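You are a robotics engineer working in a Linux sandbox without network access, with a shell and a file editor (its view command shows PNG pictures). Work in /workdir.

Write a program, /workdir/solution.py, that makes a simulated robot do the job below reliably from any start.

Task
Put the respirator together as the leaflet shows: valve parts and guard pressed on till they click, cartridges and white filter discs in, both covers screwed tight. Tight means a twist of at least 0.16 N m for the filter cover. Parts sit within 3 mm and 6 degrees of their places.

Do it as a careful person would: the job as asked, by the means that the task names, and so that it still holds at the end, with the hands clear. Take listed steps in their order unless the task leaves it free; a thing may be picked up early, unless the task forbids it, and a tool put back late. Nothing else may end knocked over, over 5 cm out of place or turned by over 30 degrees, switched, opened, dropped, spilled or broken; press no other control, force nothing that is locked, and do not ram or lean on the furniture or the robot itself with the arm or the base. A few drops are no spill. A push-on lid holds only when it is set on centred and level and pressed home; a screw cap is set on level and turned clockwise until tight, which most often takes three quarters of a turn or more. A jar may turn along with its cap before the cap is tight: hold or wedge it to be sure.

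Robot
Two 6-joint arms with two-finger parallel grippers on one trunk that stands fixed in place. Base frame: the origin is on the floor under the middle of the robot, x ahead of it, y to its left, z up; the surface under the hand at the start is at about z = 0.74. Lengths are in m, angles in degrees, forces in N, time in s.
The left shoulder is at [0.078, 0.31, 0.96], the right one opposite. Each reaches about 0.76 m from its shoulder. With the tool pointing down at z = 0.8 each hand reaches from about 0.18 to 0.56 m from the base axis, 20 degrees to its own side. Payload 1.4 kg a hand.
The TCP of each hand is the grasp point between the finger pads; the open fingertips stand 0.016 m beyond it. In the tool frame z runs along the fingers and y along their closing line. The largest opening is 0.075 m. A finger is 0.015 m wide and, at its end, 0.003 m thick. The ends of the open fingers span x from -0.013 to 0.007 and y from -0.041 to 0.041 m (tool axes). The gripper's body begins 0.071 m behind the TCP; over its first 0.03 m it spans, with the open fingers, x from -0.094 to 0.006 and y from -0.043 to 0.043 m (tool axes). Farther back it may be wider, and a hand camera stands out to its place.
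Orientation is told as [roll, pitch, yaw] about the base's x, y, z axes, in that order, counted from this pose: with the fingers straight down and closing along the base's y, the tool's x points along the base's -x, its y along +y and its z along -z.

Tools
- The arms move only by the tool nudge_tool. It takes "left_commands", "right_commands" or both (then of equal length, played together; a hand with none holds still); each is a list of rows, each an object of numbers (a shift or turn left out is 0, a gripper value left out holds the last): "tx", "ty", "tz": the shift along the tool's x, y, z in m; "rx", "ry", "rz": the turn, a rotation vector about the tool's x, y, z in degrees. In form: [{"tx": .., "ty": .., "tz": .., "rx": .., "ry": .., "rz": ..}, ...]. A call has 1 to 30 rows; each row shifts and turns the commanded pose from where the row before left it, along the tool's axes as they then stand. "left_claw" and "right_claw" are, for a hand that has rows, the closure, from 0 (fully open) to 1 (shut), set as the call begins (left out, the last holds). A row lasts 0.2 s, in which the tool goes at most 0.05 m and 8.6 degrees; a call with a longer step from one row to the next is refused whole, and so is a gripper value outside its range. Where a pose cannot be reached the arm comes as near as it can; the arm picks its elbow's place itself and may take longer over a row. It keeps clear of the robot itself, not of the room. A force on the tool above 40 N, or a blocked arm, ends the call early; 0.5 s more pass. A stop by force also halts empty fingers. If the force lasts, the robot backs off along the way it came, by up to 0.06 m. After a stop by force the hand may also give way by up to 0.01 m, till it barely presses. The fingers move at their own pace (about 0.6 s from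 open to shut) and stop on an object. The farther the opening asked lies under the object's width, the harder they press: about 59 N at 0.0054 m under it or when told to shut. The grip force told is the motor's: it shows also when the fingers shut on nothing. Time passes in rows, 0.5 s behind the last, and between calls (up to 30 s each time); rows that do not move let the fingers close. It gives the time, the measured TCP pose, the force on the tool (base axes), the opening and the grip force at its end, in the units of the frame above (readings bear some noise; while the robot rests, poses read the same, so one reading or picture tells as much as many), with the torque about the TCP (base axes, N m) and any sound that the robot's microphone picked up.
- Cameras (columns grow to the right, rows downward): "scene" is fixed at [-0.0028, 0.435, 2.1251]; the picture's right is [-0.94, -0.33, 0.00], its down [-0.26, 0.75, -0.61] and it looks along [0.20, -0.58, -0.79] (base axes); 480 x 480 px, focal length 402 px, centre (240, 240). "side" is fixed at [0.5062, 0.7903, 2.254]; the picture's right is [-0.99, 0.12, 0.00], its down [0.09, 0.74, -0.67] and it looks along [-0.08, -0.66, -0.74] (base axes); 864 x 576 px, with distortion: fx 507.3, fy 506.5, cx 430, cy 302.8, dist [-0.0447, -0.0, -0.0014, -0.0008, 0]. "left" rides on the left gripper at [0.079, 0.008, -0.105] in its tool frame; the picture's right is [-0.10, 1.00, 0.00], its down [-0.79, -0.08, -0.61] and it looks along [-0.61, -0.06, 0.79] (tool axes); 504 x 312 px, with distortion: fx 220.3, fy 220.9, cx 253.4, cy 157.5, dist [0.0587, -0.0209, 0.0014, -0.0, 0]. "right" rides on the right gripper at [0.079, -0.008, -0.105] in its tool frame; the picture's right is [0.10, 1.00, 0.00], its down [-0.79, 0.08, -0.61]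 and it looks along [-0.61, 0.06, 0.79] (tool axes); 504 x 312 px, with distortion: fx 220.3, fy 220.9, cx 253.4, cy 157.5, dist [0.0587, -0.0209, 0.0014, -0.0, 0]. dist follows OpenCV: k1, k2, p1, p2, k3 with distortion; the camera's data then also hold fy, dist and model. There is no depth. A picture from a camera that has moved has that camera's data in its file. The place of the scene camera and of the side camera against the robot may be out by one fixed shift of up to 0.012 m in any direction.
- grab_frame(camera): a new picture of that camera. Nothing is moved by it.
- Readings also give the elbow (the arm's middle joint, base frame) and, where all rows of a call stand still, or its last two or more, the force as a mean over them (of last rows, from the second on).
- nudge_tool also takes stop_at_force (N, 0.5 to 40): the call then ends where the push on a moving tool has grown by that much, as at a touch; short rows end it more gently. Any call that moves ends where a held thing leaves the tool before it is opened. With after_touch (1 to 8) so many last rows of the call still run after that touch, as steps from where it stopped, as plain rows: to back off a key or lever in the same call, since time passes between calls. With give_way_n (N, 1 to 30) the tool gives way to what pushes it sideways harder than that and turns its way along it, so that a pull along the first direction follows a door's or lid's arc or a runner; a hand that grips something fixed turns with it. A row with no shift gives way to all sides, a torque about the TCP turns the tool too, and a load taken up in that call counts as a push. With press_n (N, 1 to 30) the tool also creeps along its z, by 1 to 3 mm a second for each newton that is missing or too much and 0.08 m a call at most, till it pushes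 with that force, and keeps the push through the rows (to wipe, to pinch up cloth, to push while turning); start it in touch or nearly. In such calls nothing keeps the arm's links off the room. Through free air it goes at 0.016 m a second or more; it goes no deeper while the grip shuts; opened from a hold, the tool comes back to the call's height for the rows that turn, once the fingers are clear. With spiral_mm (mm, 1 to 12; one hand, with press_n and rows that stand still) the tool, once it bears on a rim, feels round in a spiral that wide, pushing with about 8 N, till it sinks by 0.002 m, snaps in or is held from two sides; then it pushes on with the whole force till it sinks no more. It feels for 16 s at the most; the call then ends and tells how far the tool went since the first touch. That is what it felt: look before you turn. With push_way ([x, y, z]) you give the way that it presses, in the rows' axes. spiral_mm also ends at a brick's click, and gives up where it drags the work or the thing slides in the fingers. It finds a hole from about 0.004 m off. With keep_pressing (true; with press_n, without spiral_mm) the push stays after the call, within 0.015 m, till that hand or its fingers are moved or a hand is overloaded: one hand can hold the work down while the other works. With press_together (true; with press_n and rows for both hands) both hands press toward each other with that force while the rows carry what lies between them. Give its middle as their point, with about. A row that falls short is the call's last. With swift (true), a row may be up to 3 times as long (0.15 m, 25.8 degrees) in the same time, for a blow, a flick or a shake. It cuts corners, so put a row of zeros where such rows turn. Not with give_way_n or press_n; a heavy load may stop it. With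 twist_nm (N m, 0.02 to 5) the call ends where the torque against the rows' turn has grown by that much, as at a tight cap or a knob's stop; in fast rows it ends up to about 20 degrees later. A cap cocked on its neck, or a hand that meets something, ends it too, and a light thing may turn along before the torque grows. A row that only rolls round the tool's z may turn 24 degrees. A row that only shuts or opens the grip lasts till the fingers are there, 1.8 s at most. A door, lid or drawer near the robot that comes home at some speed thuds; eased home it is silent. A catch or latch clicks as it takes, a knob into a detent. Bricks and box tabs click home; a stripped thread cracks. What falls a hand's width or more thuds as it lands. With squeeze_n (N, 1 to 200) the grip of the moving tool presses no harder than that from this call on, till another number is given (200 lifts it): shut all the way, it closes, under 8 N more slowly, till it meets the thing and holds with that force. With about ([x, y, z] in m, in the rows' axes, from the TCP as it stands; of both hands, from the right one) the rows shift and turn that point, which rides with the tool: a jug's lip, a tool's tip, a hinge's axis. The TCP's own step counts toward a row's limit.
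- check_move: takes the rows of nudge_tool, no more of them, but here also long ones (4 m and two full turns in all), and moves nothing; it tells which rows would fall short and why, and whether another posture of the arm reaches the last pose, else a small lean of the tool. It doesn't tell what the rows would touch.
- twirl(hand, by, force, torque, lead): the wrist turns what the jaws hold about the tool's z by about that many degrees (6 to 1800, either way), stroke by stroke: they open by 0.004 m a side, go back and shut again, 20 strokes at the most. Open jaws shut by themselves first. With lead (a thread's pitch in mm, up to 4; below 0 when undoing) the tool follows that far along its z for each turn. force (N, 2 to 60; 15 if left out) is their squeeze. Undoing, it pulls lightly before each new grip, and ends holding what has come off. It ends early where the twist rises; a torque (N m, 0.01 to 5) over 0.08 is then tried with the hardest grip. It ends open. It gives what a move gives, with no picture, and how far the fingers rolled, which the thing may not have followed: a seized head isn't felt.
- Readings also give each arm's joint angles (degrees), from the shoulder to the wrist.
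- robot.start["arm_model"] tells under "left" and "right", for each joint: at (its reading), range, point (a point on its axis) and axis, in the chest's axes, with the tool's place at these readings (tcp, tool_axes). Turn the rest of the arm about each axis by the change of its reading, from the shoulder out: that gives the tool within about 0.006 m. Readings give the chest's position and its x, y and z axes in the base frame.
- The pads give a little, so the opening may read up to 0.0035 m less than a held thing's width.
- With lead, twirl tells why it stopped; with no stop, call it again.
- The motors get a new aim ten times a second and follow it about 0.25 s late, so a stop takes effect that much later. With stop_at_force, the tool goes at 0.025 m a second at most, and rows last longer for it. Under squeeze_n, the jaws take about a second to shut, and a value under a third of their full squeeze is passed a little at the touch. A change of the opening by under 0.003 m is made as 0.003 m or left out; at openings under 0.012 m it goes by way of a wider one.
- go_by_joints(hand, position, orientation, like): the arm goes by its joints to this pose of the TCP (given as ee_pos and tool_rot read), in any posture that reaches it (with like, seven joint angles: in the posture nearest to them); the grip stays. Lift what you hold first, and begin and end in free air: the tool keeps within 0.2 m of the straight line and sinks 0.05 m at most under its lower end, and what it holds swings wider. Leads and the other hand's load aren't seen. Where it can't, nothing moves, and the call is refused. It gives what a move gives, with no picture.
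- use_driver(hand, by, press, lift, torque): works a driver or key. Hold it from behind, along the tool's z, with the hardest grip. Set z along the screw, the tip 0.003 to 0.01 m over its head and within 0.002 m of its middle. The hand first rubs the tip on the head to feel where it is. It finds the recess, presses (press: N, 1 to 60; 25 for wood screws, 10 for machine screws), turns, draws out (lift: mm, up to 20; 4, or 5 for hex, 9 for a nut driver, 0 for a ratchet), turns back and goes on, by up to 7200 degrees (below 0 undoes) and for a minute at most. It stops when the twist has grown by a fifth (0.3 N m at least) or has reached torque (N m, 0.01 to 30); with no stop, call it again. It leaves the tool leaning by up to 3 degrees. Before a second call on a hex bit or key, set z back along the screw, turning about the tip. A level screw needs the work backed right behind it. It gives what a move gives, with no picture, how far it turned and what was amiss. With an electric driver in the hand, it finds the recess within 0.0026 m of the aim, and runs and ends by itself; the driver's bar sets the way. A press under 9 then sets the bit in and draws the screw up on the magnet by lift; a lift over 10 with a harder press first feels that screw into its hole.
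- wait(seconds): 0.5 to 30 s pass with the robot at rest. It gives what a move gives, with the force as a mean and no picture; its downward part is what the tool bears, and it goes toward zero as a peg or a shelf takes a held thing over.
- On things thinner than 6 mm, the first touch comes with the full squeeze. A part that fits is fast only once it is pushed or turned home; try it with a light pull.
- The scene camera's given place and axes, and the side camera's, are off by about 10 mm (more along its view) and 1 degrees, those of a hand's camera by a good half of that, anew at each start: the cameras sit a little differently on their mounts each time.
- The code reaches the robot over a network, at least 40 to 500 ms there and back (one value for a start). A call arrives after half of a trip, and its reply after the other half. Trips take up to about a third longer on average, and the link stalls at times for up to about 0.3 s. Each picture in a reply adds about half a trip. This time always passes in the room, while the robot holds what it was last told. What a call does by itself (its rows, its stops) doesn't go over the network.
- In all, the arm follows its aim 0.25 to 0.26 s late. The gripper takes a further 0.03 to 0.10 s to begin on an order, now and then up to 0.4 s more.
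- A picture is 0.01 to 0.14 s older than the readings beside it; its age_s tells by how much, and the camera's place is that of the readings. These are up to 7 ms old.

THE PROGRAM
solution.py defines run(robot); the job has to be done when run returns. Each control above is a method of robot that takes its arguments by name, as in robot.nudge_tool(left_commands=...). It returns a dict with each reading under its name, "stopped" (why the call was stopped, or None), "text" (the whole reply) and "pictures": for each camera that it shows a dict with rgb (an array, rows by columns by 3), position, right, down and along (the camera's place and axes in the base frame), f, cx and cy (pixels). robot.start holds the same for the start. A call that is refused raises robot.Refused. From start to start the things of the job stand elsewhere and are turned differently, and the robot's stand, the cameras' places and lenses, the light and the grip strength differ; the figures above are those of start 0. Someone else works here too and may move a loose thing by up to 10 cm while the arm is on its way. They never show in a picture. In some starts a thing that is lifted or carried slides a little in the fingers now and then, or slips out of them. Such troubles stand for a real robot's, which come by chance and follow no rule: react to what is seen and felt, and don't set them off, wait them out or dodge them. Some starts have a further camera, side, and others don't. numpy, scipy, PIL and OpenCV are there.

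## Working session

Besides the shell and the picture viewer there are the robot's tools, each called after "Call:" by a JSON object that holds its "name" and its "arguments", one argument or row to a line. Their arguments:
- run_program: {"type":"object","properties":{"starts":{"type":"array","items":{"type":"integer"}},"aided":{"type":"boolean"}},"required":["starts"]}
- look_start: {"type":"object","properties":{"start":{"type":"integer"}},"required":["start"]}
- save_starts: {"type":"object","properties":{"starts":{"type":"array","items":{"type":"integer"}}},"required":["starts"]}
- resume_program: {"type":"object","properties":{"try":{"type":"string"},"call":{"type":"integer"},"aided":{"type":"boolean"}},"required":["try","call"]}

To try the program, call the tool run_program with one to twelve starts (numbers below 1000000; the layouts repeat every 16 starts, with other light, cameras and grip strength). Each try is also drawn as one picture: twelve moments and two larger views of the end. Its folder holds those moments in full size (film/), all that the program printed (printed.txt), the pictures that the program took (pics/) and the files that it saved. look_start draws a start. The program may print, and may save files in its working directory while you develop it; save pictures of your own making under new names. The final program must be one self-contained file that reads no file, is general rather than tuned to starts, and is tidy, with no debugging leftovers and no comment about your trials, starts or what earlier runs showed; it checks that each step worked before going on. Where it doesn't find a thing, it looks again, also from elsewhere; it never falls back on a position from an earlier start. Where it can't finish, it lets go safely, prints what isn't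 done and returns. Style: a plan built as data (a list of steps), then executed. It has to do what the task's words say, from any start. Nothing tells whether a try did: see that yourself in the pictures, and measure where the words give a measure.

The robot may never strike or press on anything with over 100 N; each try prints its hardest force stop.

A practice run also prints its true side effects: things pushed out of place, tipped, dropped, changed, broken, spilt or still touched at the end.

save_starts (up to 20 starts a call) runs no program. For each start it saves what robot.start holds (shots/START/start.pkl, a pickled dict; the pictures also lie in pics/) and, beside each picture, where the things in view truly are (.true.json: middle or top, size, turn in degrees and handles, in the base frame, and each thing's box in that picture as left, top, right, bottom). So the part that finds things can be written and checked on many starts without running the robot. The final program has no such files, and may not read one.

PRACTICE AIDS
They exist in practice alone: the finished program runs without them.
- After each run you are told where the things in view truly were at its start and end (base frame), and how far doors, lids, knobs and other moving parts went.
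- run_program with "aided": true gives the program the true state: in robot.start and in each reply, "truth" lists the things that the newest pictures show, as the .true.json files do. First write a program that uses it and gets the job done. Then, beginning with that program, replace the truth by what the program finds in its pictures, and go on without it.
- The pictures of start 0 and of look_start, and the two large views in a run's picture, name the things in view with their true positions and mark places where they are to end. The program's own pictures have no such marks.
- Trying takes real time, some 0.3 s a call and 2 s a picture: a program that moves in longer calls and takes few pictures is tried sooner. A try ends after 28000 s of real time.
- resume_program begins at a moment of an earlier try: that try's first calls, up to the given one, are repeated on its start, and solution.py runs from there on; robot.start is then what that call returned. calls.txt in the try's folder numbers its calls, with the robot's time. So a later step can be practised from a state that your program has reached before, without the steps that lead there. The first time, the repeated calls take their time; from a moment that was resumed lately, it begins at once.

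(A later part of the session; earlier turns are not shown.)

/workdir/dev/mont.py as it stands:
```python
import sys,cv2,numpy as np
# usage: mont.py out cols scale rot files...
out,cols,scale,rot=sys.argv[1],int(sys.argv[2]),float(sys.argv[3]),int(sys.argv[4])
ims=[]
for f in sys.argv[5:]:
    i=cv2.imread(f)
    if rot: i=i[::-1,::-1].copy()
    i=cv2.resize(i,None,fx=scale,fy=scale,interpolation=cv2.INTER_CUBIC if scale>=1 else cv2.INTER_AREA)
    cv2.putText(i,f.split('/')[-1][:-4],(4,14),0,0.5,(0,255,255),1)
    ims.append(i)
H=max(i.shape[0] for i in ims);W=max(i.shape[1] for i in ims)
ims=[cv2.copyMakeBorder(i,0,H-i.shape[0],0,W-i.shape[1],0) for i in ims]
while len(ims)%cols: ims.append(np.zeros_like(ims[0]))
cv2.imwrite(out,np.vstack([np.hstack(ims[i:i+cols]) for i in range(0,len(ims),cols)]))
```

View /workdir/dev/a.png

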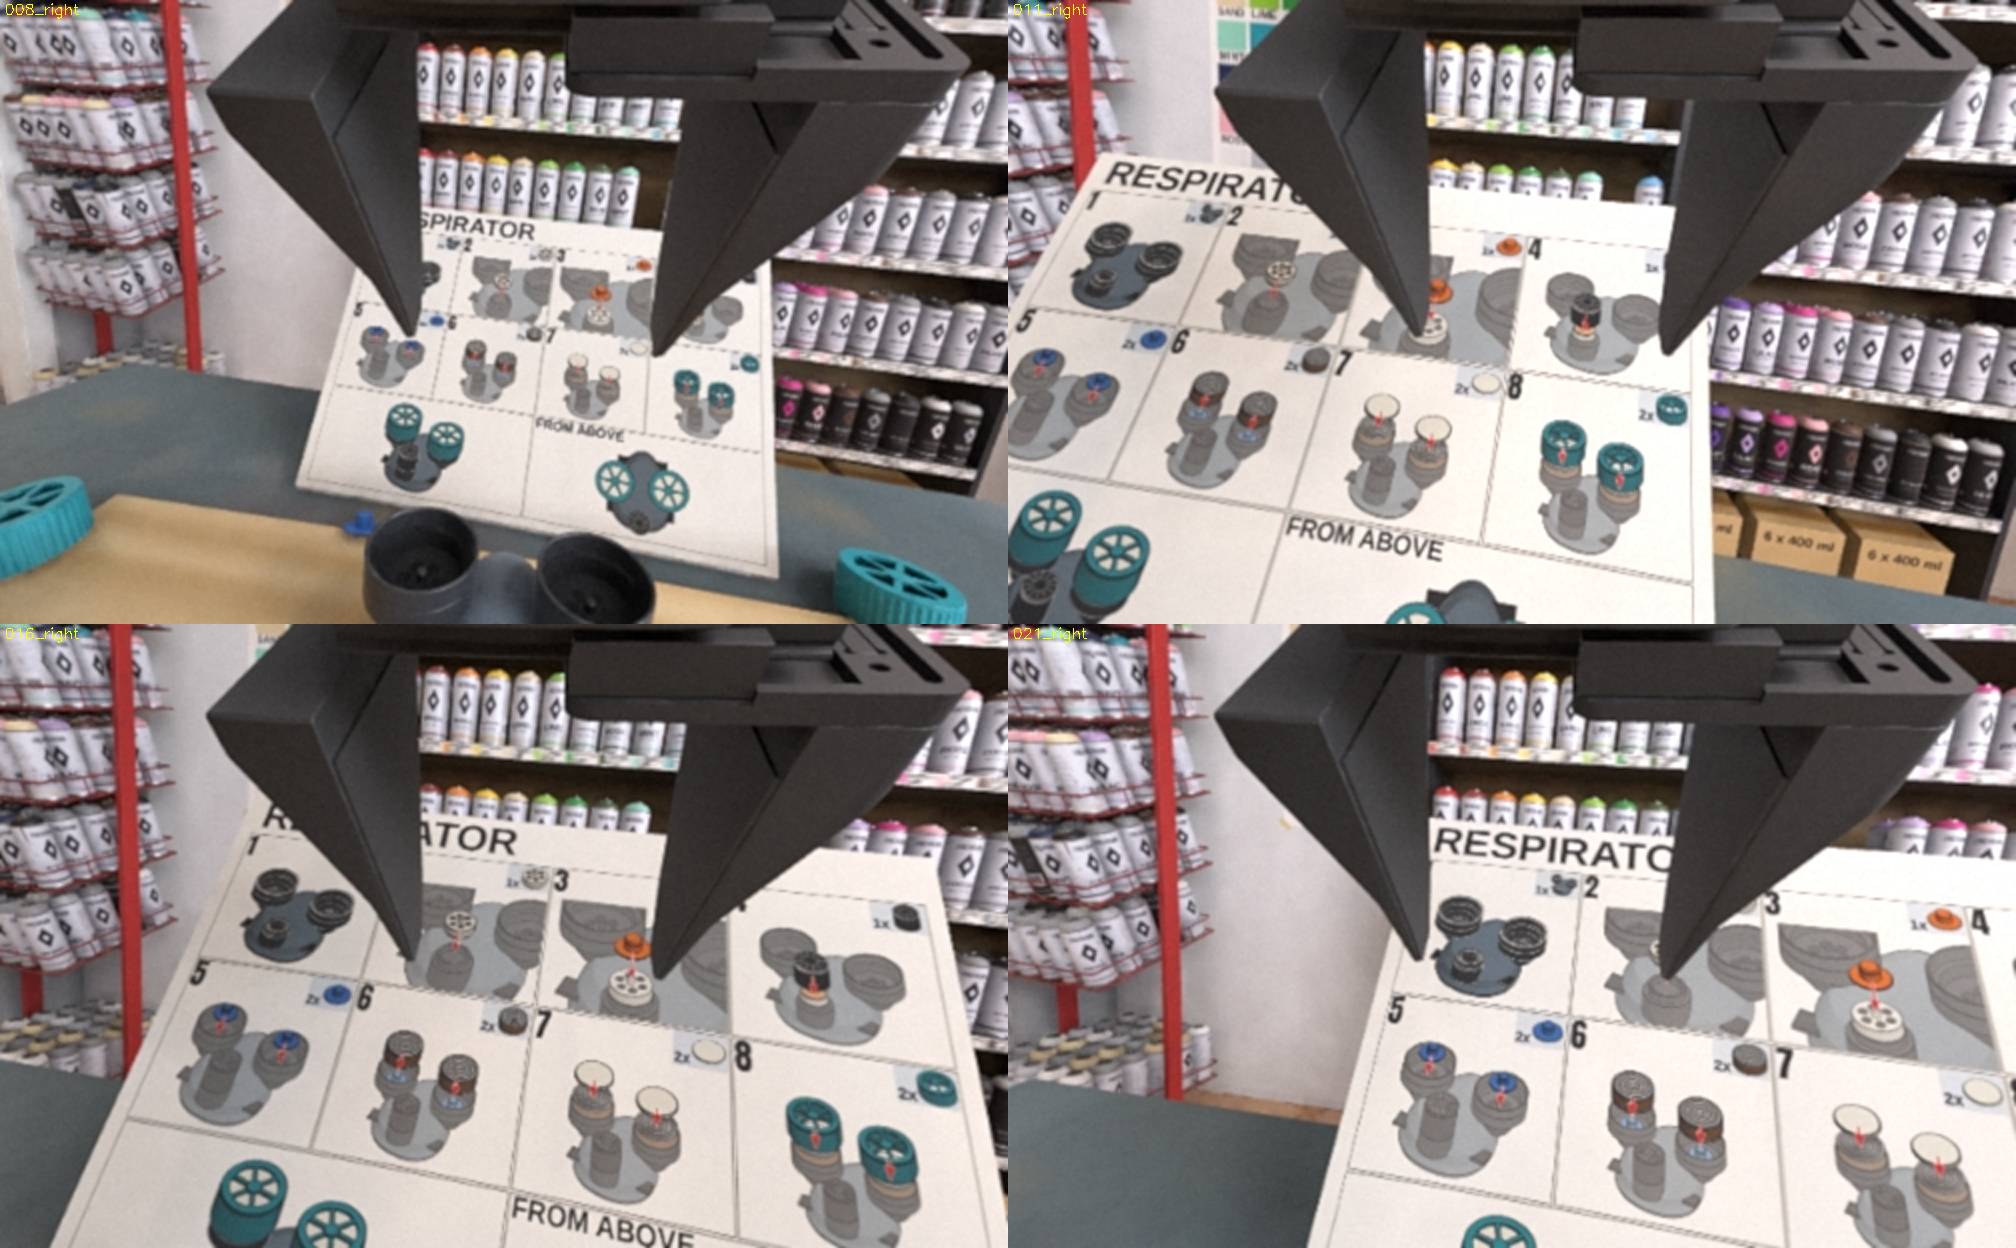

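```bash
cd /workdir; cat > dev/lib0.py <<'E'
import numpy as np, pickle, cv2
from scipy.spatial.transform import Rotation as Rot
R0=np.diag([-1.,1,-1])
def rpy2R(rpy): return Rot.from_euler('xyz',rpy,degrees=True).as_matrix()@R0
def R2rpy(R): return Rot.from_matrix(R@R0).as_euler('xyz',degrees=True)
def Rz(a): return Rot.from_euler('z',a,degrees=True).as_matrix()
class B:
    def __init__(s,robot):
        s.r=robot; s.last=robot.start; s.log=[('start',{},robot.start,None)]; s.n=0
        s.cmd={h:s.pose(h) for h in ('left','right')}
    def pose(s,h): return np.array(s.last[h+'_ee_pos']),rpy2R(s.last[h+'_tool_rot'])
    def rows(s,p0,Ra,p1,Rb,step=0.04,ang=8):
        rv=Rot.from_matrix(Ra.T@Rb).as_rotvec()
        n=int(max(1,np.ceil(np.linalg.norm(p1-p0)/step),np.ceil(np.degrees(np.linalg.norm(rv))/ang)))
        out=[];R=Ra
        for i in range(n):
            t=R.T@(p1-p0)/n; r=np.degrees(rv)/n
            out.append(dict(tx=t[0],ty=t[1],tz=t[2],rx=r[0],ry=r[1],rz=r[2]))
            R=R@Rot.from_rotvec(rv/n).as_matrix()
        return [{k:float(v) for k,v in o.items()} for o in out]
    def call(s,name,**kw):
        r=getattr(s.r,name)(**kw)
        if 'left_ee_pos' in r: s.last=r
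        s.log.append((name,kw,r,dict(s.cmd)))
        return r
    def go(s,h,p,rpy,step=0.04,quiet=False,**kw):
        p0,Ra=s.cmd[h]; Rb=rpy2R(rpy) if np.ndim(rpy)==1 else rpy
        p=np.array(p,float)
        rows=s.rows(p0,Ra,p,Rb,step)
        s.cmd[h]=(p,Rb)
        for i in range(0,len(rows),30):
            r=s.call('nudge_tool',**{h+'_commands':rows[i:i+30]},**kw)
        if not quiet: print('go',h,np.round(p,4),np.round(R2rpy(Rb),1),'err',np.round(1000*(r[h+'_ee_pos']-p),1),np.round(r[h+'_tool_rot']-R2rpy(Rb),1),r[h+'_ft_force'],r['stopped'],r['time'])
        return r
    def pic(s,c):
        r=s.call('grab_frame',camera=c); return r
    def save(s): pickle.dump(s.log,open('log.pkl','wb'))
E
cat dev/lib0.py > solution.py; cat >> solution.py <<'E'
def run(robot):
    b=B(robot)
    F=np.array([0.472,-0.148,0.81])
    b.go('left',[0.27,0.35,0.99],[0,0,0])
    r=robot.check_move(right_commands=[{'tx':-0.5},{'tz':0.1}]); print(r['text'],r.keys())
    def view(h,P,yaw,pitch,rel):
        R=rpy2R([0,pitch,yaw]); p=P-R@np.array(rel)
        b.go(h,p,R); b.pic(h)
    for yaw in (0,45,90,-45,-90):
        for pitch,rel in ((0,(0.07,0,0.06)),(0,(0.02,0,0.06)),(0,(-0.04,0,0.05)),(-25,(-0.03,0,0.08))):
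            view('right',F,yaw,pitch,rel)
        p,R=b.cmd['right']; b.go('right',[p[0],p[1],0.93],R)
    b.save()
E
```

```text
(no output)
```

Call:
{"name": "run_program", "arguments": {
  "starts": [1],
  "aided": true
}}

```text
start 1: the program ran to its end; ended at 66 s after 47 calls; force stops 0; side effects: none; picture: runs/004_start1/film.png
truly, at the start (base frame, m): respirator facepiece middle [0.472, -0.148, 0.787], turned -88.0 degrees; filter cartridge middle [0.262, -0.056, 0.759], turned 175.0 degrees; white filter disc middle [0.364, 0.114, 0.758], turned -88.0 degrees; filter cartridge middle [0.265, -0.252, 0.759], turned 141.0 degrees; white filter disc middle [0.383, -0.416, 0.758], turned -88.0 degrees; valve seat middle [0.337, -0.051, 0.76], turned -16.0 degrees; orange valve disc middle [0.323, -0.153, 0.754], turned -88.0 degrees; valve guard middle [0.346, -0.217, 0.765], turned 89.0 degrees; blue valve disc middle [0.574, -0.023, 0.752], turned 136.0 degrees; filter cover middle [0.5, 0.193, 0.763], turned 21.0 degrees; blue valve disc middle [0.277, -0.356, 0.753], turned -142.0 degrees; filter cover middle [0.592, -0.428, 0.763], turned -96.0 degrees; respirator board middle [0.423, -0.15, 0.748], turned -88.0 degrees; respirator leaflet middle [0.707, -0.15, 0.873], turned -90.0 degrees
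truly, at the end (base frame, m): respirator facepiece middle [0.472, -0.148, 0.787], turned -88.0 degrees; filter cartridge middle [0.262, -0.056, 0.759], turned 175.0 degrees; white filter disc middle [0.364, 0.114, 0.758], turned -88.0 degrees; filter cartridge middle [0.265, -0.252, 0.759], turned 141.0 degrees; white filter disc middle [0.383, -0.416, 0.758], turned -88.0 degrees; valve seat middle [0.337, -0.051, 0.76], turned -16.0 degrees; orange valve disc middle [0.323, -0.153, 0.754], turned -88.0 degrees; valve guard middle [0.346, -0.217, 0.765], turned 89.0 degrees; blue valve disc middle [0.574, -0.023, 0.752], turned 136.0 degrees; filter cover middle [0.5, 0.193, 0.763], turned 21.0 degrees; blue valve disc middle [0.277, -0.356, 0.753], turned -142.0 degrees; filter cover middle [0.592, -0.428, 0.763], turned -96.0 degrees; respirator board middle [0.423, -0.15, 0.748], turned -88.0 degrees; respirator leaflet middle [0.707, -0.15, 0.873], turned -90.0 degrees
 0.7] None 12.6
go right [ 0.411 -0.148  0.93 ] [  0. -25.   0.] err [-45.9 -13.9  12.7] [0.2 0.7 0.2] [3.2, -0.2, -1.8] None 15.0
go right [ 0.5215 -0.0985  0.87  ] [ 0.  0. 45.] err [-40.5 -13.3  26.3] [-0.6 -0.8 -0.5] [-10.7, -4.8, -2.3] None 17.7
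go right [ 0.4861 -0.1339  0.87  ] [ 0.  0. 45.] err [-42.4 -13.8  19.3] [-0.2  0.4 -0.2] [9.8, 4.6, 0.3] None 20.0
go right [ 0.4437 -0.1763  0.86  ] [ 0.  0. 45.] err [-42.5 -13.9  18.6] [-0.2  0.5 -0.1] [6.0, 2.4, 0.0] None 22.3
go right [ 0.4289 -0.1911  0.8698] [  0. -25.  45.] err [-42.3 -12.5  20.2] [ 0.1  0.4 -0.3] [4.2, 2.8, 1.7] None 24.9
go right [ 0.4289 -0.1911  0.93  ] [  0. -25.  45.] err [-45.3 -12.4  13.5] [ 0.1  0.5 -0.1] [1.2, 0.4, -1.9] None 27.2
go right [ 0.472 -0.078  0.87 ] [ 0.  0. 90.] err [-45.3 -14.7  24.1] [-0.3 -0.8 -0.7] [-7.7, -6.3, -1.8] None 29.8
go right [ 0.472 -0.128  0.87 ] [ 0.  0. 90.] err [-43.4 -10.   17.8] [ 0.6 -0.2 -0.3] [5.9, 4.2, 1.2] None 32.0
go right [ 0.472 -0.188  0.86 ] [ 0.  0. 90.] err [-43.7 -10.2  17.5] [ 0.6 -0.1 -0.2] [6.1, 2.2, 0.3] None 34.4
go right [ 0.472  -0.209   0.8698] [ -0. -25.  90.] err [-42.6 -13.6  17.6] [ 0.4  0.3 -0.4] [7.3, 1.5, 0.5] None 37.1
go right [ 0.472 -0.209  0.93 ] [ -0. -25.  90.] err [-44.7 -14.7  12.5] [ 0.6  0.3 -0.5] [-0.1, -0.1, -2.4] None 39.3
go right [ 0.5215 -0.1975  0.87  ] [  0.   0. -45.] err [-44.9  -9.9  25.9] [ 1.1 -0.2  0.5] [-5.4, -0.8, -1.2] None 43.9
go right [ 0.4861 -0.1621  0.87  ] [  0.   0. -45.] err [-43.8 -13.4  18.3] [0.1 0.5 0. ] [-1.6, -0.1, -0.4] None 46.4
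go right [ 0.4437 -0.1197  0.86  ] [  0.   0. -45.] err [-44.6 -11.9  18.1] [-0.1  0.7  0.1] [5.9, 1.8, 0.8] None 48.7
go right [ 0.4289 -0.1049  0.8698] [ -0. -25. -45.] err [-42.7 -13.3  19. ] [-0.3  0.6  0.3] [5.2, 2.7, 1.0] None 51.3
go right [ 0.4289 -0.1049  0.93  ] [ -0. -25. -45.] err [-44.1 -14.4  14.7] [-0.5  0.7  0.3] [-1.1, -1.3, -2.5] None 53.7
go right [ 0.472 -0.218  0.87 ] [  0.   0. -90.] err [-41.5 -13.6  25.2] [ 1.  -0.4  0.6] [-0.2, -0.2, 1.3] None 56.3
go right [ 0.472 -0.168  0.87 ] [  0.   0. -90.] err [-42.1 -13.5  21.2] [ 0.7 -0.2  0.1] [-4.7, -1.6, -0.9] None 58.5
go right [ 0.472 -0.108  0.86 ] [  0.   0. -90.] err [-44.4 -14.8  23. ] [ 0.5 -0.1  0.2] [-2.5, -1.5, -0.1] None 60.7
go right [ 0.472  -0.087   0.8698] [  0. -25. -90.] err [-42.9 -23.1  20.1] [ 0.2 10.5  0.3] [-4.3, -2.5, -0.9] None 63.3
go right [ 0.472 -0.087  0.93 ] [  0. -25. -90.] err [-42.9 -32.3   8.3] [-1.1  9.8  0.6] [-4.4, -1.2, -2.5] None 65.6
```

```bash
cd /workdir; head -c 2500 runs/004_start1/printed.txt; python3 - <<'E'
import pickle
L=pickle.load(open('runs/004_start1/log.pkl','rb'))
for n,kw,r,c in L[:5]:
    print(n,r['text'][-700:] if n=='nudge_tool' else '', r['stopped'])
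E
P=runs/004_start1/pics; python3 dev/mont.py dev/a.png 4 1 0 $(ls $P/*right.png | tail -n +2)
```

```text
go left [0.27 0.35 0.99] [0. 0. 0.] err [ 0.9 -1.3 -0.7] [ 0.2  0.3 -0.1] [-2.7, -1.0, -3.7] None 2.5
right hand would fall short: row 1, 2 (row 1: joint 4 at its end (1 is at the shoulder); short by 0.403 m and 0.0 degrees; no clear posture reaches the last pose from here) dict_keys(['stopped', 'text', 'right hand would fall short', 'truth', 'pictures'])
go right [ 0.542 -0.148  0.87 ] [0. 0. 0.] err [-40.3 -14.3  22.1] [ 0.4 -0.5  0.1] [-10.1, -2.6, -0.9] None 5.4
go right [ 0.492 -0.148  0.87 ] [0. 0. 0.] err [-40.  -12.8  16.9] [0.3 0.1 0.1] [8.9, 2.5, 1.3] None 7.6
go right [ 0.432 -0.148  0.86 ] [0. 0. 0.] err [-43.6 -12.7  18.2] [0.2 0.5 0.1] [6.9, 1.8, -1.0] None 9.9
go right [ 0.411  -0.148   0.8698] [  0. -25.   0.] err [-41.6 -12.5  19.7] [0.3 0.5 0.1] [4.6, 1.6, 0.7] None 12.6
go right [ 0.411 -0.148  0.93 ] [  0. -25.   0.] err [-45.9 -13.9  12.7] [0.2 0.7 0.2] [3.2, -0.2, -1.8] None 15.0
go right [ 0.5215 -0.0985  0.87  ] [ 0.  0. 45.] err [-40.5 -13.3  26.3] [-0.6 -0.8 -0.5] [-10.7, -4.8, -2.3] None 17.7
go right [ 0.4861 -0.1339  0.87  ] [ 0.  0. 45.] err [-42.4 -13.8  19.3] [-0.2  0.4 -0.2] [9.8, 4.6, 0.3] None 20.0
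go right [ 0.4437 -0.1763  0.86  ] [ 0.  0. 45.] err [-42.5 -13.9  18.6] [-0.2  0.5 -0.1] [6.0, 2.4, 0.0] None 22.3
go right [ 0.4289 -0.1911  0.8698] [  0. -25.  45.] err [-42.3 -12.5  20.2] [ 0.1  0.4 -0.3] [4.2, 2.8, 1.7] None 24.9
go right [ 0.4289 -0.1911  0.93  ] [  0. -25.  45.] err [-45.3 -12.4  13.5] [ 0.1  0.5 -0.1] [1.2, 0.4, -1.9] None 27.2
go right [ 0.472 -0.078  0.87 ] [ 0.  0. 90.] err [-45.3 -14.7  24.1] [-0.3 -0.8 -0.7] [-7.7, -6.3, -1.8] None 29.8
go right [ 0.472 -0.128  0.87 ] [ 0.  0. 90.] err [-43.4 -10.   17.8] [ 0.6 -0.2 -0.3] [5.9, 4.2, 1.2] None 32.0
go right [ 0.472 -0.188  0.86 ] [ 0.  0. 90.] err [-43.7 -10.2  17.5] [ 0.6 -0.1 -0.2] [6.1, 2.2, 0.3] None 34.4
go right [ 0.472  -0.209   0.8698] [ -0. -25.  90.] err [-42.6 -13.6  17.6] [ 0.4  0.3 -0.4] [7.3, 1.5, 0.5] None 37.1
go right [ 0.472 -0.209  0.93 ] [ -0. -25.  90.] err [-44.7 -14.7  12.5] [ 0.6  0.3 -0.5] [-0.1, -0.1, -2.4] None 39.3
go right [ 0.5215 -0.1975  0.87  ] [  0.   0. -45.] err [-44.9  -9.9  25.9] [ 1.1 -0.2  0.5] [-5.4, -0.8, -1.2] None 43.9
go right [ 0.4861 -0.1621  0.87  ] [  0.   0. -45.] err [-43.8 -13.4  18.3] [0.1 0.5 0. ] [-1.6, -0.1, -0.4] None 46.4
go right [ 0.4437 -0.1197  0.86  ] [  0.   0. -45.] err [-44.6 -11.9  18.1] [-0.1  0.7  0.1] [5.9, 1.8, 0.8] None 48.7
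go right [ 0.4289 -0.1049  0.8698] [ -0. -25. -45.] erstart  None
nudge_tool ol_rot: [0.2, 0.3, -0.1]
left_ft_force: [-2.7, -1.0, -3.7]
left_torque: [0.03, -0.03, 0.04]
left_gripper_width: 0.0751
left_grip_force: 0.1
left_joint angles: [-10.6, -2.5, 0.0, 105.0, 77.8, 90.2, -10.7]
left_elbow: [0.068, 0.3019, 1.2239]
right_ee_pos: [0.3294, -0.2168, 0.9871]
right_tool_rot: [0.4, -0.2, 0.0]
right_ft_force: [-0.2, 0.1, 0.4]
right_torque: [0.01, -0.01, -0.02]
right_gripper_width: 0.0751
right_grip_force: 0.0
right_joint angles: [14.7, 11.2, 0.0, 90.7, 77.9, 89.6, 14.7]
right_elbow: [0.129, -0.2819, 1.2192]
left joints allow a turn about the tool's z of: [110.0, -140.0]
chest position: [-0.0001, 0.0001, 0.9599]
chest axes: [[1.0, 0.0, 0.0], [0.0, 1.0, 0.0], [0.0, 0.0, 1.0]] None
nudge_tool les: [-10.7, -2.5, 0.0, 105.0, 77.8, 90.2, -10.7]
left_elbow: [0.068, 0.3019, 1.2239]
right_ee_pos: [0.5017, -0.1623, 0.8921]
right_tool_rot: [0.4, -0.5, 0.1]
right_ft_force: [-10.1, -2.6, -0.9]
right_torque: [0.01, -0.06, 0.03]
right_gripper_width: 0.0751
right_grip_force: 0.0
right_joint angles: [15.7, 63.5, 0.0, 27.7, 88.2, 89.7, 15.7]
right_elbow: [0.3071, -0.2299, 1.0779]
right hand out of reach, approached as far as the arm can: row 6 (row 6: joint 4 at its end (1 is at the shoulder); short by 0.013 m and 0.0 degrees)
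right joints allow a turn about the tool's z of: [100.0, -140.0]
chest position: [-0.0001, 0.0001, 0.9599]
chest axes: [[1.0, 0.0, 0.0], [0.0, 1.0, 0.0], [0.0, 0.0, 1.0]] None
grab_frame  None
nudge_tool ft_tool_rot: [0.2, 0.2, 0.0]
left_ft_force: [-1.0, -1.5, -2.1]
left_torque: [0.03, -0.04, 0.02]
left_gripper_width: 0.0751
left_grip_force: 0.0
left_joint angles: [-10.7, -2.5, 0.0, 104.9, 77.8, 90.2, -10.7]
left_elbow: [0.068, 0.3019, 1.2239]
right_ee_pos: [0.452, -0.1608, 0.8869]
right_tool_rot: [0.3, 0.1, 0.1]
right_ft_force: [8.9, 2.5, 1.3]
right_torque: [-0.01, 0.07, 0.03]
right_gripper_width: 0.0751
right_grip_force: 0.0
right_joint angles: [17.6, 44.8, 0.0, 63.6, 71.6, 89.7, 17.5]
right_elbow: [0.2561, -0.238, 1.147]
right joints allow a turn about the tool's z of: [100.0, -140.0]
chest position: [-0.0001, 0.0001, 0.9599]
chest axes: [[1.0, 0.0, 0.0], [0.0, 1.0, 0.0], [0.0, 0.0, 1.0]] None
```

View /workdir/dev/a.png

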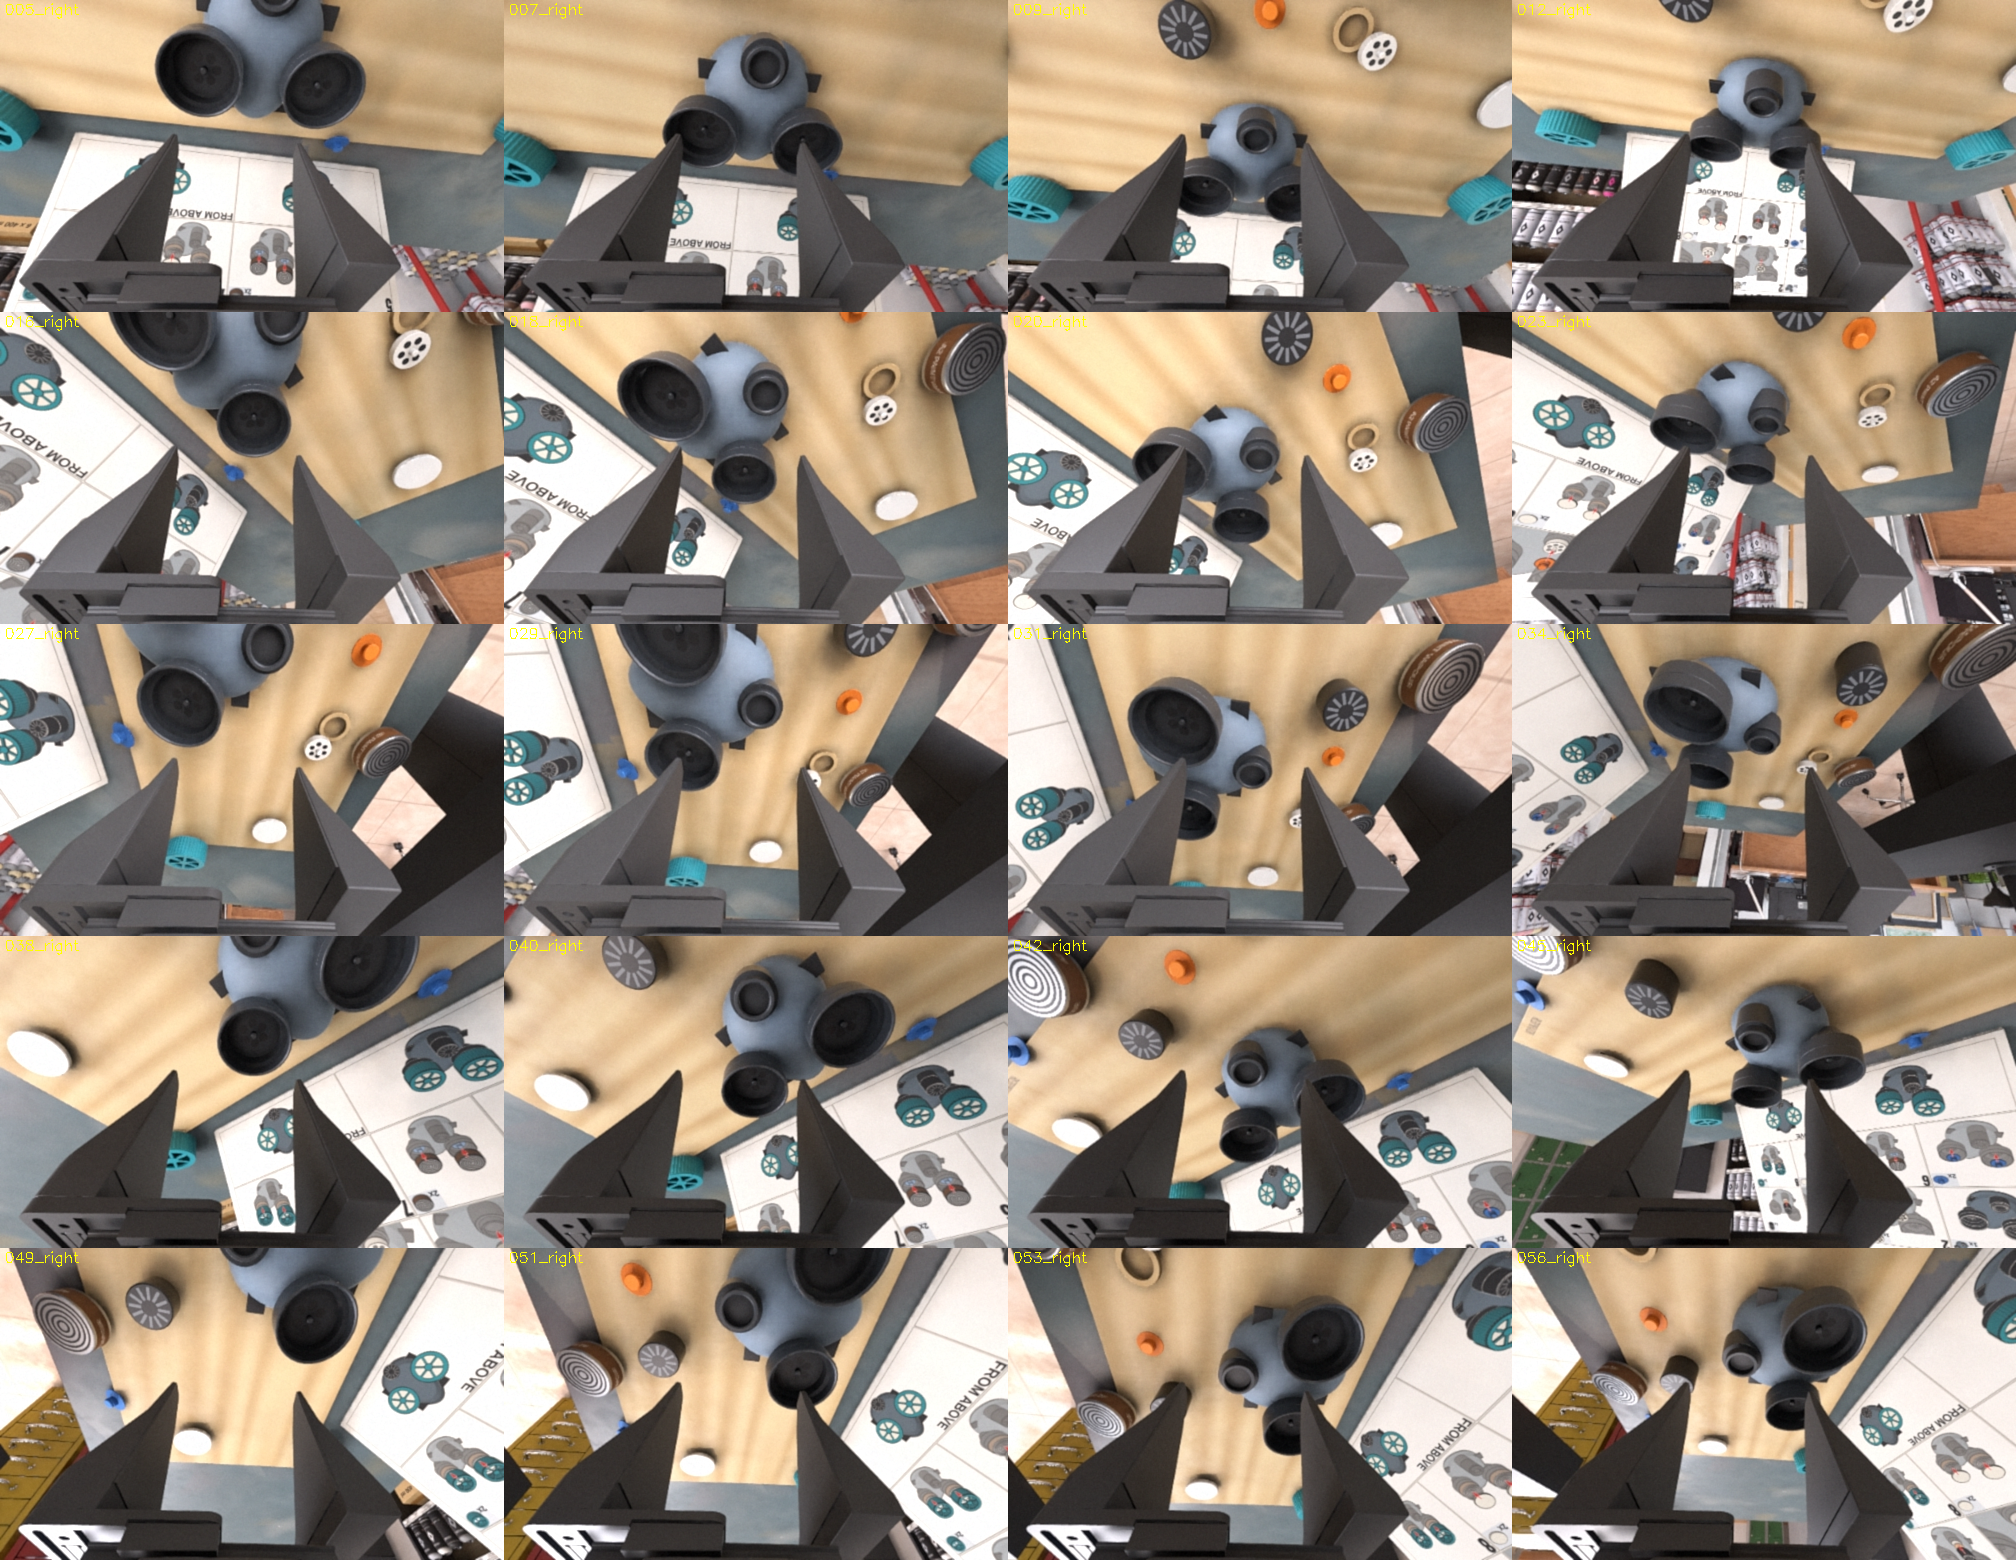

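```bash
cd /workdir; cat > dev/crop.py <<'E'
import sys,cv2,numpy as np
# usage: crop.py out cols scale gamma file:x0,y0,w,h ...
out,cols,scale,g=sys.argv[1],int(sys.argv[2]),float(sys.argv[3]),float(sys.argv[4])
ims=[]
for a in sys.argv[5:]:
    f,b=a.split(':'); x,y,w,h=map(int,b.split(','))
    i=cv2.imread(f)[y:y+h,x:x+w]
    i=(255*(i/255.)**g).astype(np.uint8)
    i=cv2.resize(i,None,fx=scale,fy=scale,interpolation=cv2.INTER_CUBIC)
    cv2.putText(i,f.split('/')[-1][:-4]+' '+b,(4,14),0,0.5,(0,0,255),1)
    ims.append(i)
H=max(i.shape[0] for i in ims);W=max(i.shape[1] for i in ims)
ims=[cv2.copyMakeBorder(i,0,H-i.shape[0],0,W-i.shape[1],0) for i in ims]
while len(ims)%cols: ims.append(np.zeros_like(ims[0]))
cv2.imwrite(out,np.vstack([np.hstack(ims[i:i+cols]) for i in range(0,len(ims),cols)]))
E
P=runs/004_start1/pics; python3 dev/crop.py dev/a.png 2 4 0.55 $P/005_right.png:140,0,240,160 $P/018_right.png:90,15,240,180 $P/034_right.png:110,15,240,170 $P/012_right.png:140,30,240,160
cat > dev/kin0.py <<'E'
import pickle,numpy as np
from scipy.spatial.transform import Rotation as Rot
np.set_printoptions(precision=4,suppress=True)
for s in (0,1,5):
  m=pickle.load(open(f'shots/{s}/start.pkl','rb'))['arm_model']
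  for h in ('left','right'):
    a=m[h]; P=np.array(a['point']);A=np.array(a['axis']); T=np.array(a['tcp']); R=np.array(a['tool_axes']).T
    q0=[0,0,0,90,0,90,0]
    for j in range(7):
        if j==2: continue
        Q=Rot.from_rotvec(A[j]*np.radians(q0[j]-a['at'][j])).as_matrix()
        P[j+1:]=(P[j+1:]-P[j])@Q.T+P[j]; A[j+1:]=A[j+1:]@Q.T; T=Q@(T-P[j])+P[j]; R=Q@R
    print(s,h); print(np.hstack([P,A])); print(T,R.T.ravel())
E
python3 dev/kin0.py | head -36
```

```text
0 left
[[ 0.06    0.3    -0.0409  0.      0.     -1.    ]
 [ 0.08    0.2999  0.      0.0001  1.      0.    ]
 [ 0.08    0.2999  0.      0.      0.      0.    ]
 [ 0.08    0.3     0.2641  0.0001  1.      0.    ]
 [ 0.325   0.3     0.324   0.0001  1.     -0.    ]
 [ 0.399   0.3     0.3636 -0.0001  0.      1.    ]
 [ 0.4343  0.3     0.324  -1.      0.     -0.    ]]
[0.5654 0.3    0.28  ] [ 0.0001  0.0001 -1.     -0.      1.     -0.      1.     -0.      0.    ]
0 right
[[ 0.06   -0.3    -0.0409  0.      0.      1.    ]
 [ 0.08   -0.2999  0.     -0.      1.      0.    ]
 [ 0.08   -0.2999  0.      0.      0.      0.    ]
 [ 0.08   -0.2999  0.264  -0.      1.      0.    ]
 [ 0.325  -0.3     0.324  -0.      1.      0.    ]
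 [ 0.399  -0.3     0.3635 -0.0001 -0.     -1.    ]
 [ 0.4343 -0.3     0.324   1.     -0.0001 -0.0001]]
[ 0.5653 -0.3001  0.28  ] [-0.0001 -0.0001 -1.      0.0001  1.     -0.0001  1.     -0.0001 -0.0001]
1 left
[[ 0.06    0.3    -0.0409  0.      0.     -1.    ]
 [ 0.08    0.3     0.     -0.      1.0001  0.    ]
 [ 0.08    0.3     0.      0.      0.      0.    ]
 [ 0.08    0.2999  0.264  -0.      1.0001 -0.    ]
 [ 0.325   0.3     0.324  -0.      1.0001 -0.    ]
 [ 0.3989  0.3     0.3635 -0.0002  0.      1.    ]
 [ 0.4343  0.3     0.324  -1.     -0.0001 -0.0002]]
[0.5652 0.3    0.2801] [ 0.0003  0.     -1.     -0.0001  1.      0.      1.      0.0001  0.0002]
1 right
[[ 0.06   -0.3    -0.0409  0.      0.      1.    ]
 [ 0.08   -0.3    -0.      0.0001  1.      0.    ]
 [ 0.08   -0.3    -0.      0.      0.      0.    ]
 [ 0.08   -0.3     0.264   0.0001  1.      0.    ]
 [ 0.325  -0.3     0.3241  0.0001  1.      0.    ]
 [ 0.3991 -0.3     0.3636  0.     -0.     -1.    ]
 [ 0.4343 -0.3     0.3241  1.     -0.0001  0.    ]]
[ 0.5654 -0.3     0.28  ] [ 0.     -0.     -1.      0.0001  1.     -0.      1.     -0.0001  0.    ]
```

View /workdir/dev/a.png

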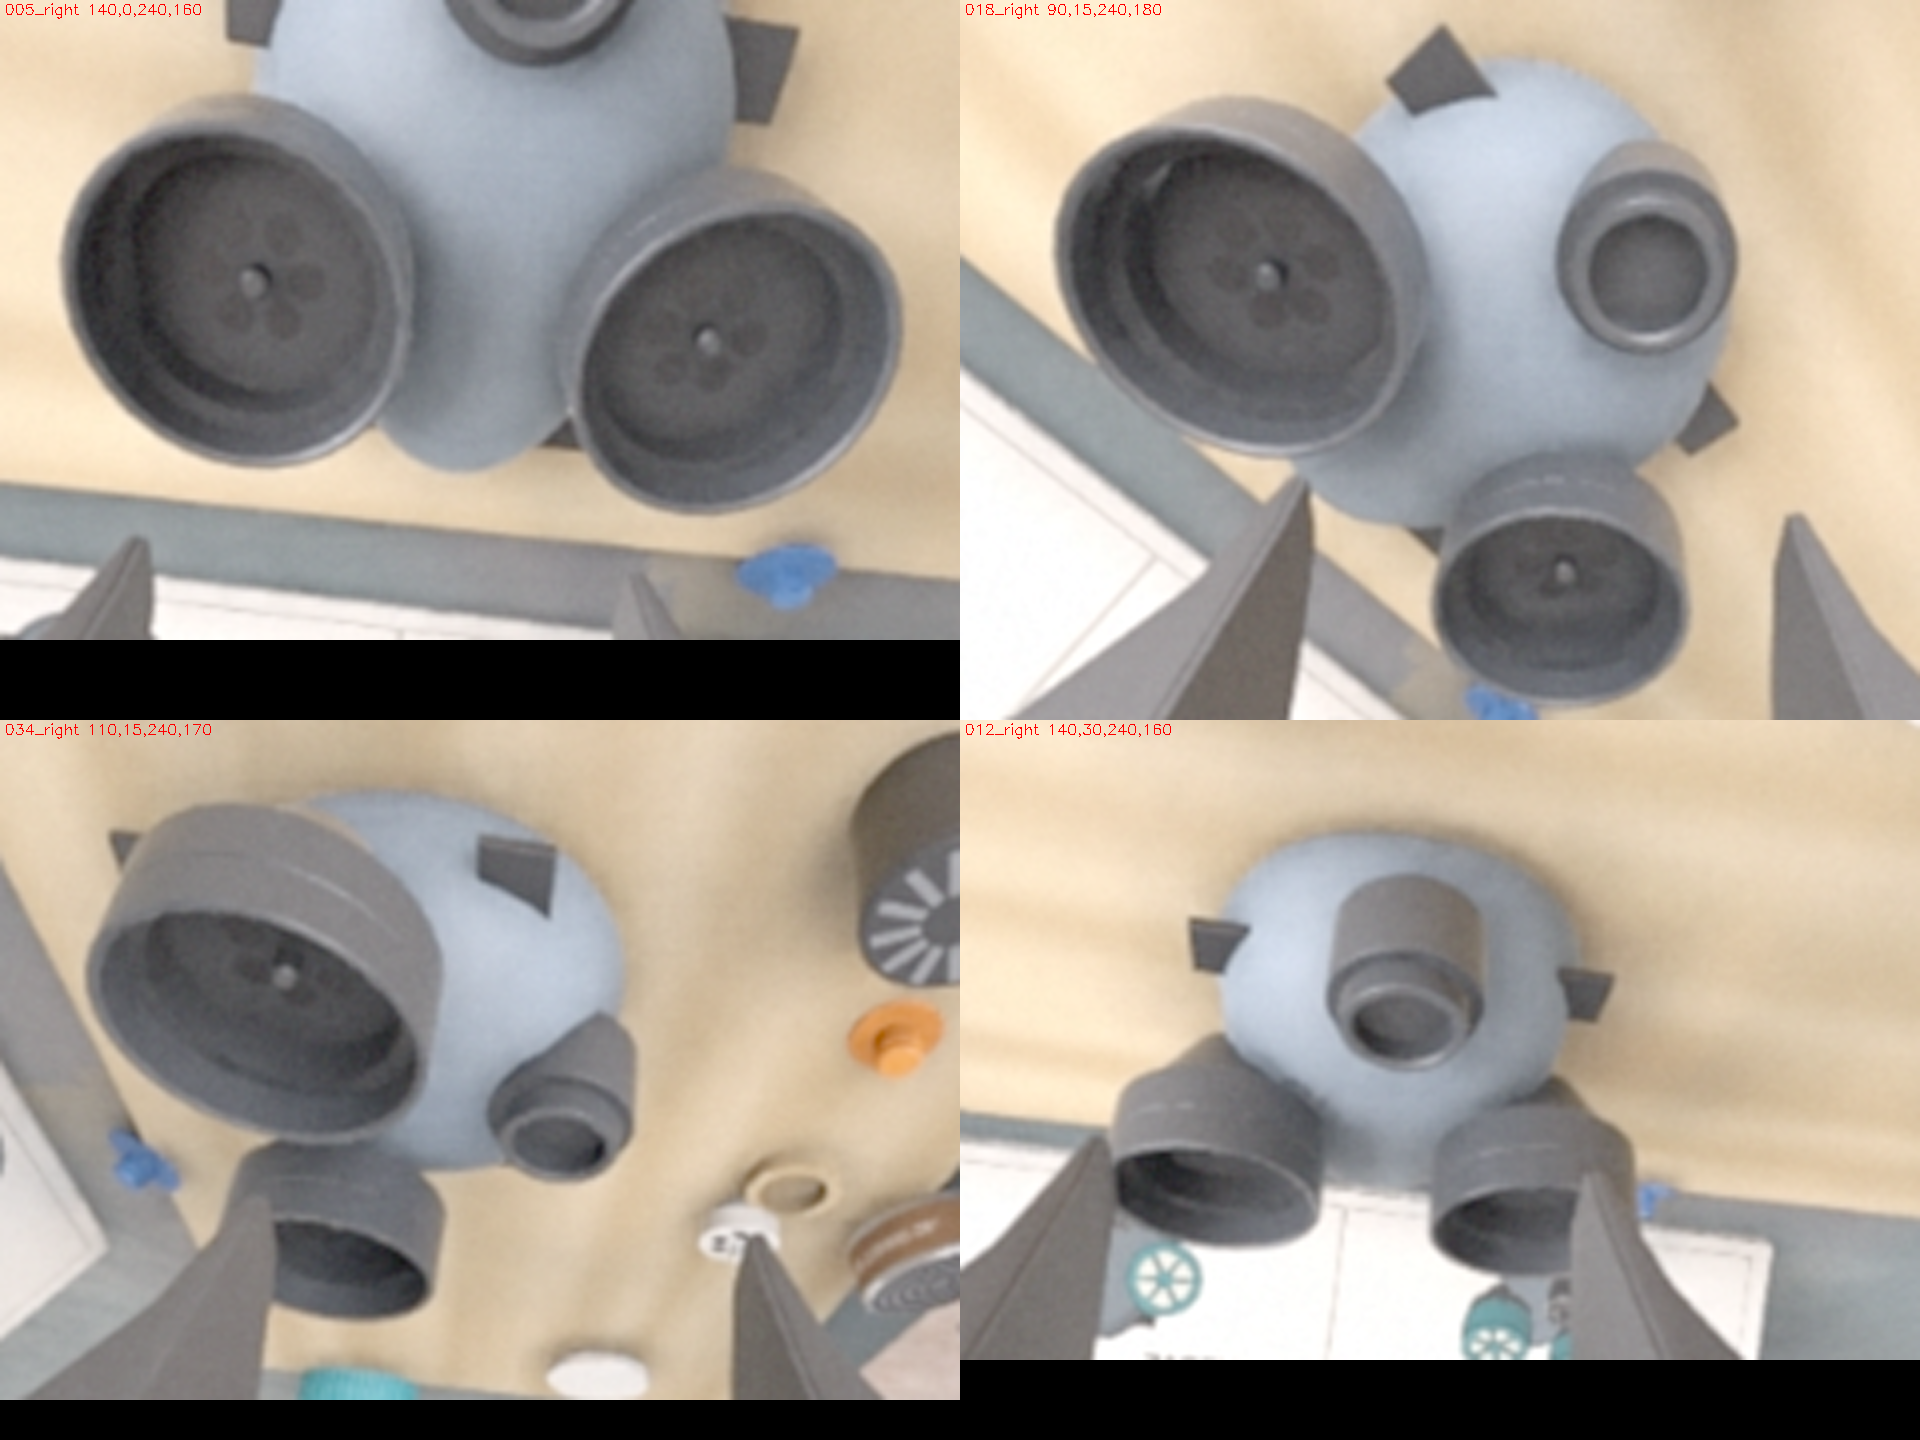

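```bash
cd /workdir; cat > dev/kin.py <<'E'
import numpy as np
from scipy.spatial.transform import Rotation as Rot
def rotv(v):
    a=np.linalg.norm(v)
    if a<1e-12: return np.eye(3)
    x,y,z=v/a; K=np.array([[0,-z,y],[z,0,-x],[-y,x,0]])
    return np.eye(3)+np.sin(a)*K+(1-np.cos(a))*K@K
def logm(R): return Rot.from_matrix(R).as_rotvec()
QZ=np.radians([0,0,90,0,90,0])
LO=np.radians([-148,-88,2,-88,2,-118]);HI=np.radians([173,118,175,88,178,118])
def geom(h):
    s=1 if h=='left' else -1
    P=np.array([[.06,0,0],[.08,0,0],[.08,0,.264],[.325,0,.324],[.399,0,.324],[.4343,0,.324]])+[0,.3*s,.96]
    A=np.array([[0,0,-s],[0,1,0],[0,1,0],[0,1,0],[0,0,s],[-s,0,0]],float)
    return P,A,np.array([.5653,.3*s,1.24]),np.array([[0,0,1],[0,1,0],[-1,0,0]],float)
def fk(h,q,jac=False):
    P,A,T,Rt=geom(h); R=np.eye(3); t=np.zeros(3); ps=[];ax=[]
    for j in range(6):
        ps.append(R@P[j]+t); ax.append(R@A[j])
        Q=rotv(A[j]*(q[j]-QZ[j])); t=t+R@(P[j]-Q@P[j]); R=R@Q
    p=R@T+t
    if jac:
        ax=np.array(ax); return p,R@Rt,np.vstack([np.cross(ax,p-np.array(ps)).T,ax.T])
    return p,R@Rt
def ik(h,p,R,q):
    q=np.array(q,float)
    for i in range(60):
        a,B,J=fk(h,q,True); e=np.r_[p-a,logm(R@B.T)]
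        if np.abs(e).max()<1e-7: break
        d=np.linalg.solve(J.T@J+1e-7*np.eye(6),J.T@e); q+=d*min(1,0.3/np.abs(d).max())
    return q
def qread(r,h): return np.radians(np.delete(r[h+'_joint angles'],2))
E
cat dev/kin.py dev/lib0.py > solution.py; cat >> solution.py <<'E'
def run(robot):
    b=B(robot)
    rng=np.random.default_rng(0)
    for h,y in (('right',-0.2),('left',0.2)):
        r=b.call('go_by_joints',hand=h,position=[0.36,y,0.92],orientation=[0,0,0]); print(r['text'] if h=='right' else '')
        b.cmd[h]=(np.array([0.36,y,0.92]),rpy2R([0,0,0]))
    q={h:ik(h,*b.cmd[h],qread(b.last,h)) for h in b.cmd}
    def jgo(dq,still=3):
        kw={}
        for h in q:
            q[h]=q[h]+np.radians(dq)
            p,R=fk(h,q[h]); kw[h+'_commands']=b.rows(*b.cmd[h],p,R,0.01,2); b.cmd[h]=(p,R)
        n=max(len(v) for v in kw.values())+still
        for v in kw.values(): v+= [{}]*(n-len(v))
        b.call('nudge_tool',**kw)
    jgo(np.zeros(6))
    for sgn in (1,-1,-1,1):
        for i in range(12): jgo(np.ones(6)*0.25*sgn*np.array([1,1,-1,1,1,1]))
    b.call('wait',seconds=10)
    for i in range(6):
        d=rng.normal(size=6)*3; jgo(d); jgo(-d)
    b.save()
E
```

```text
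(no output)
```

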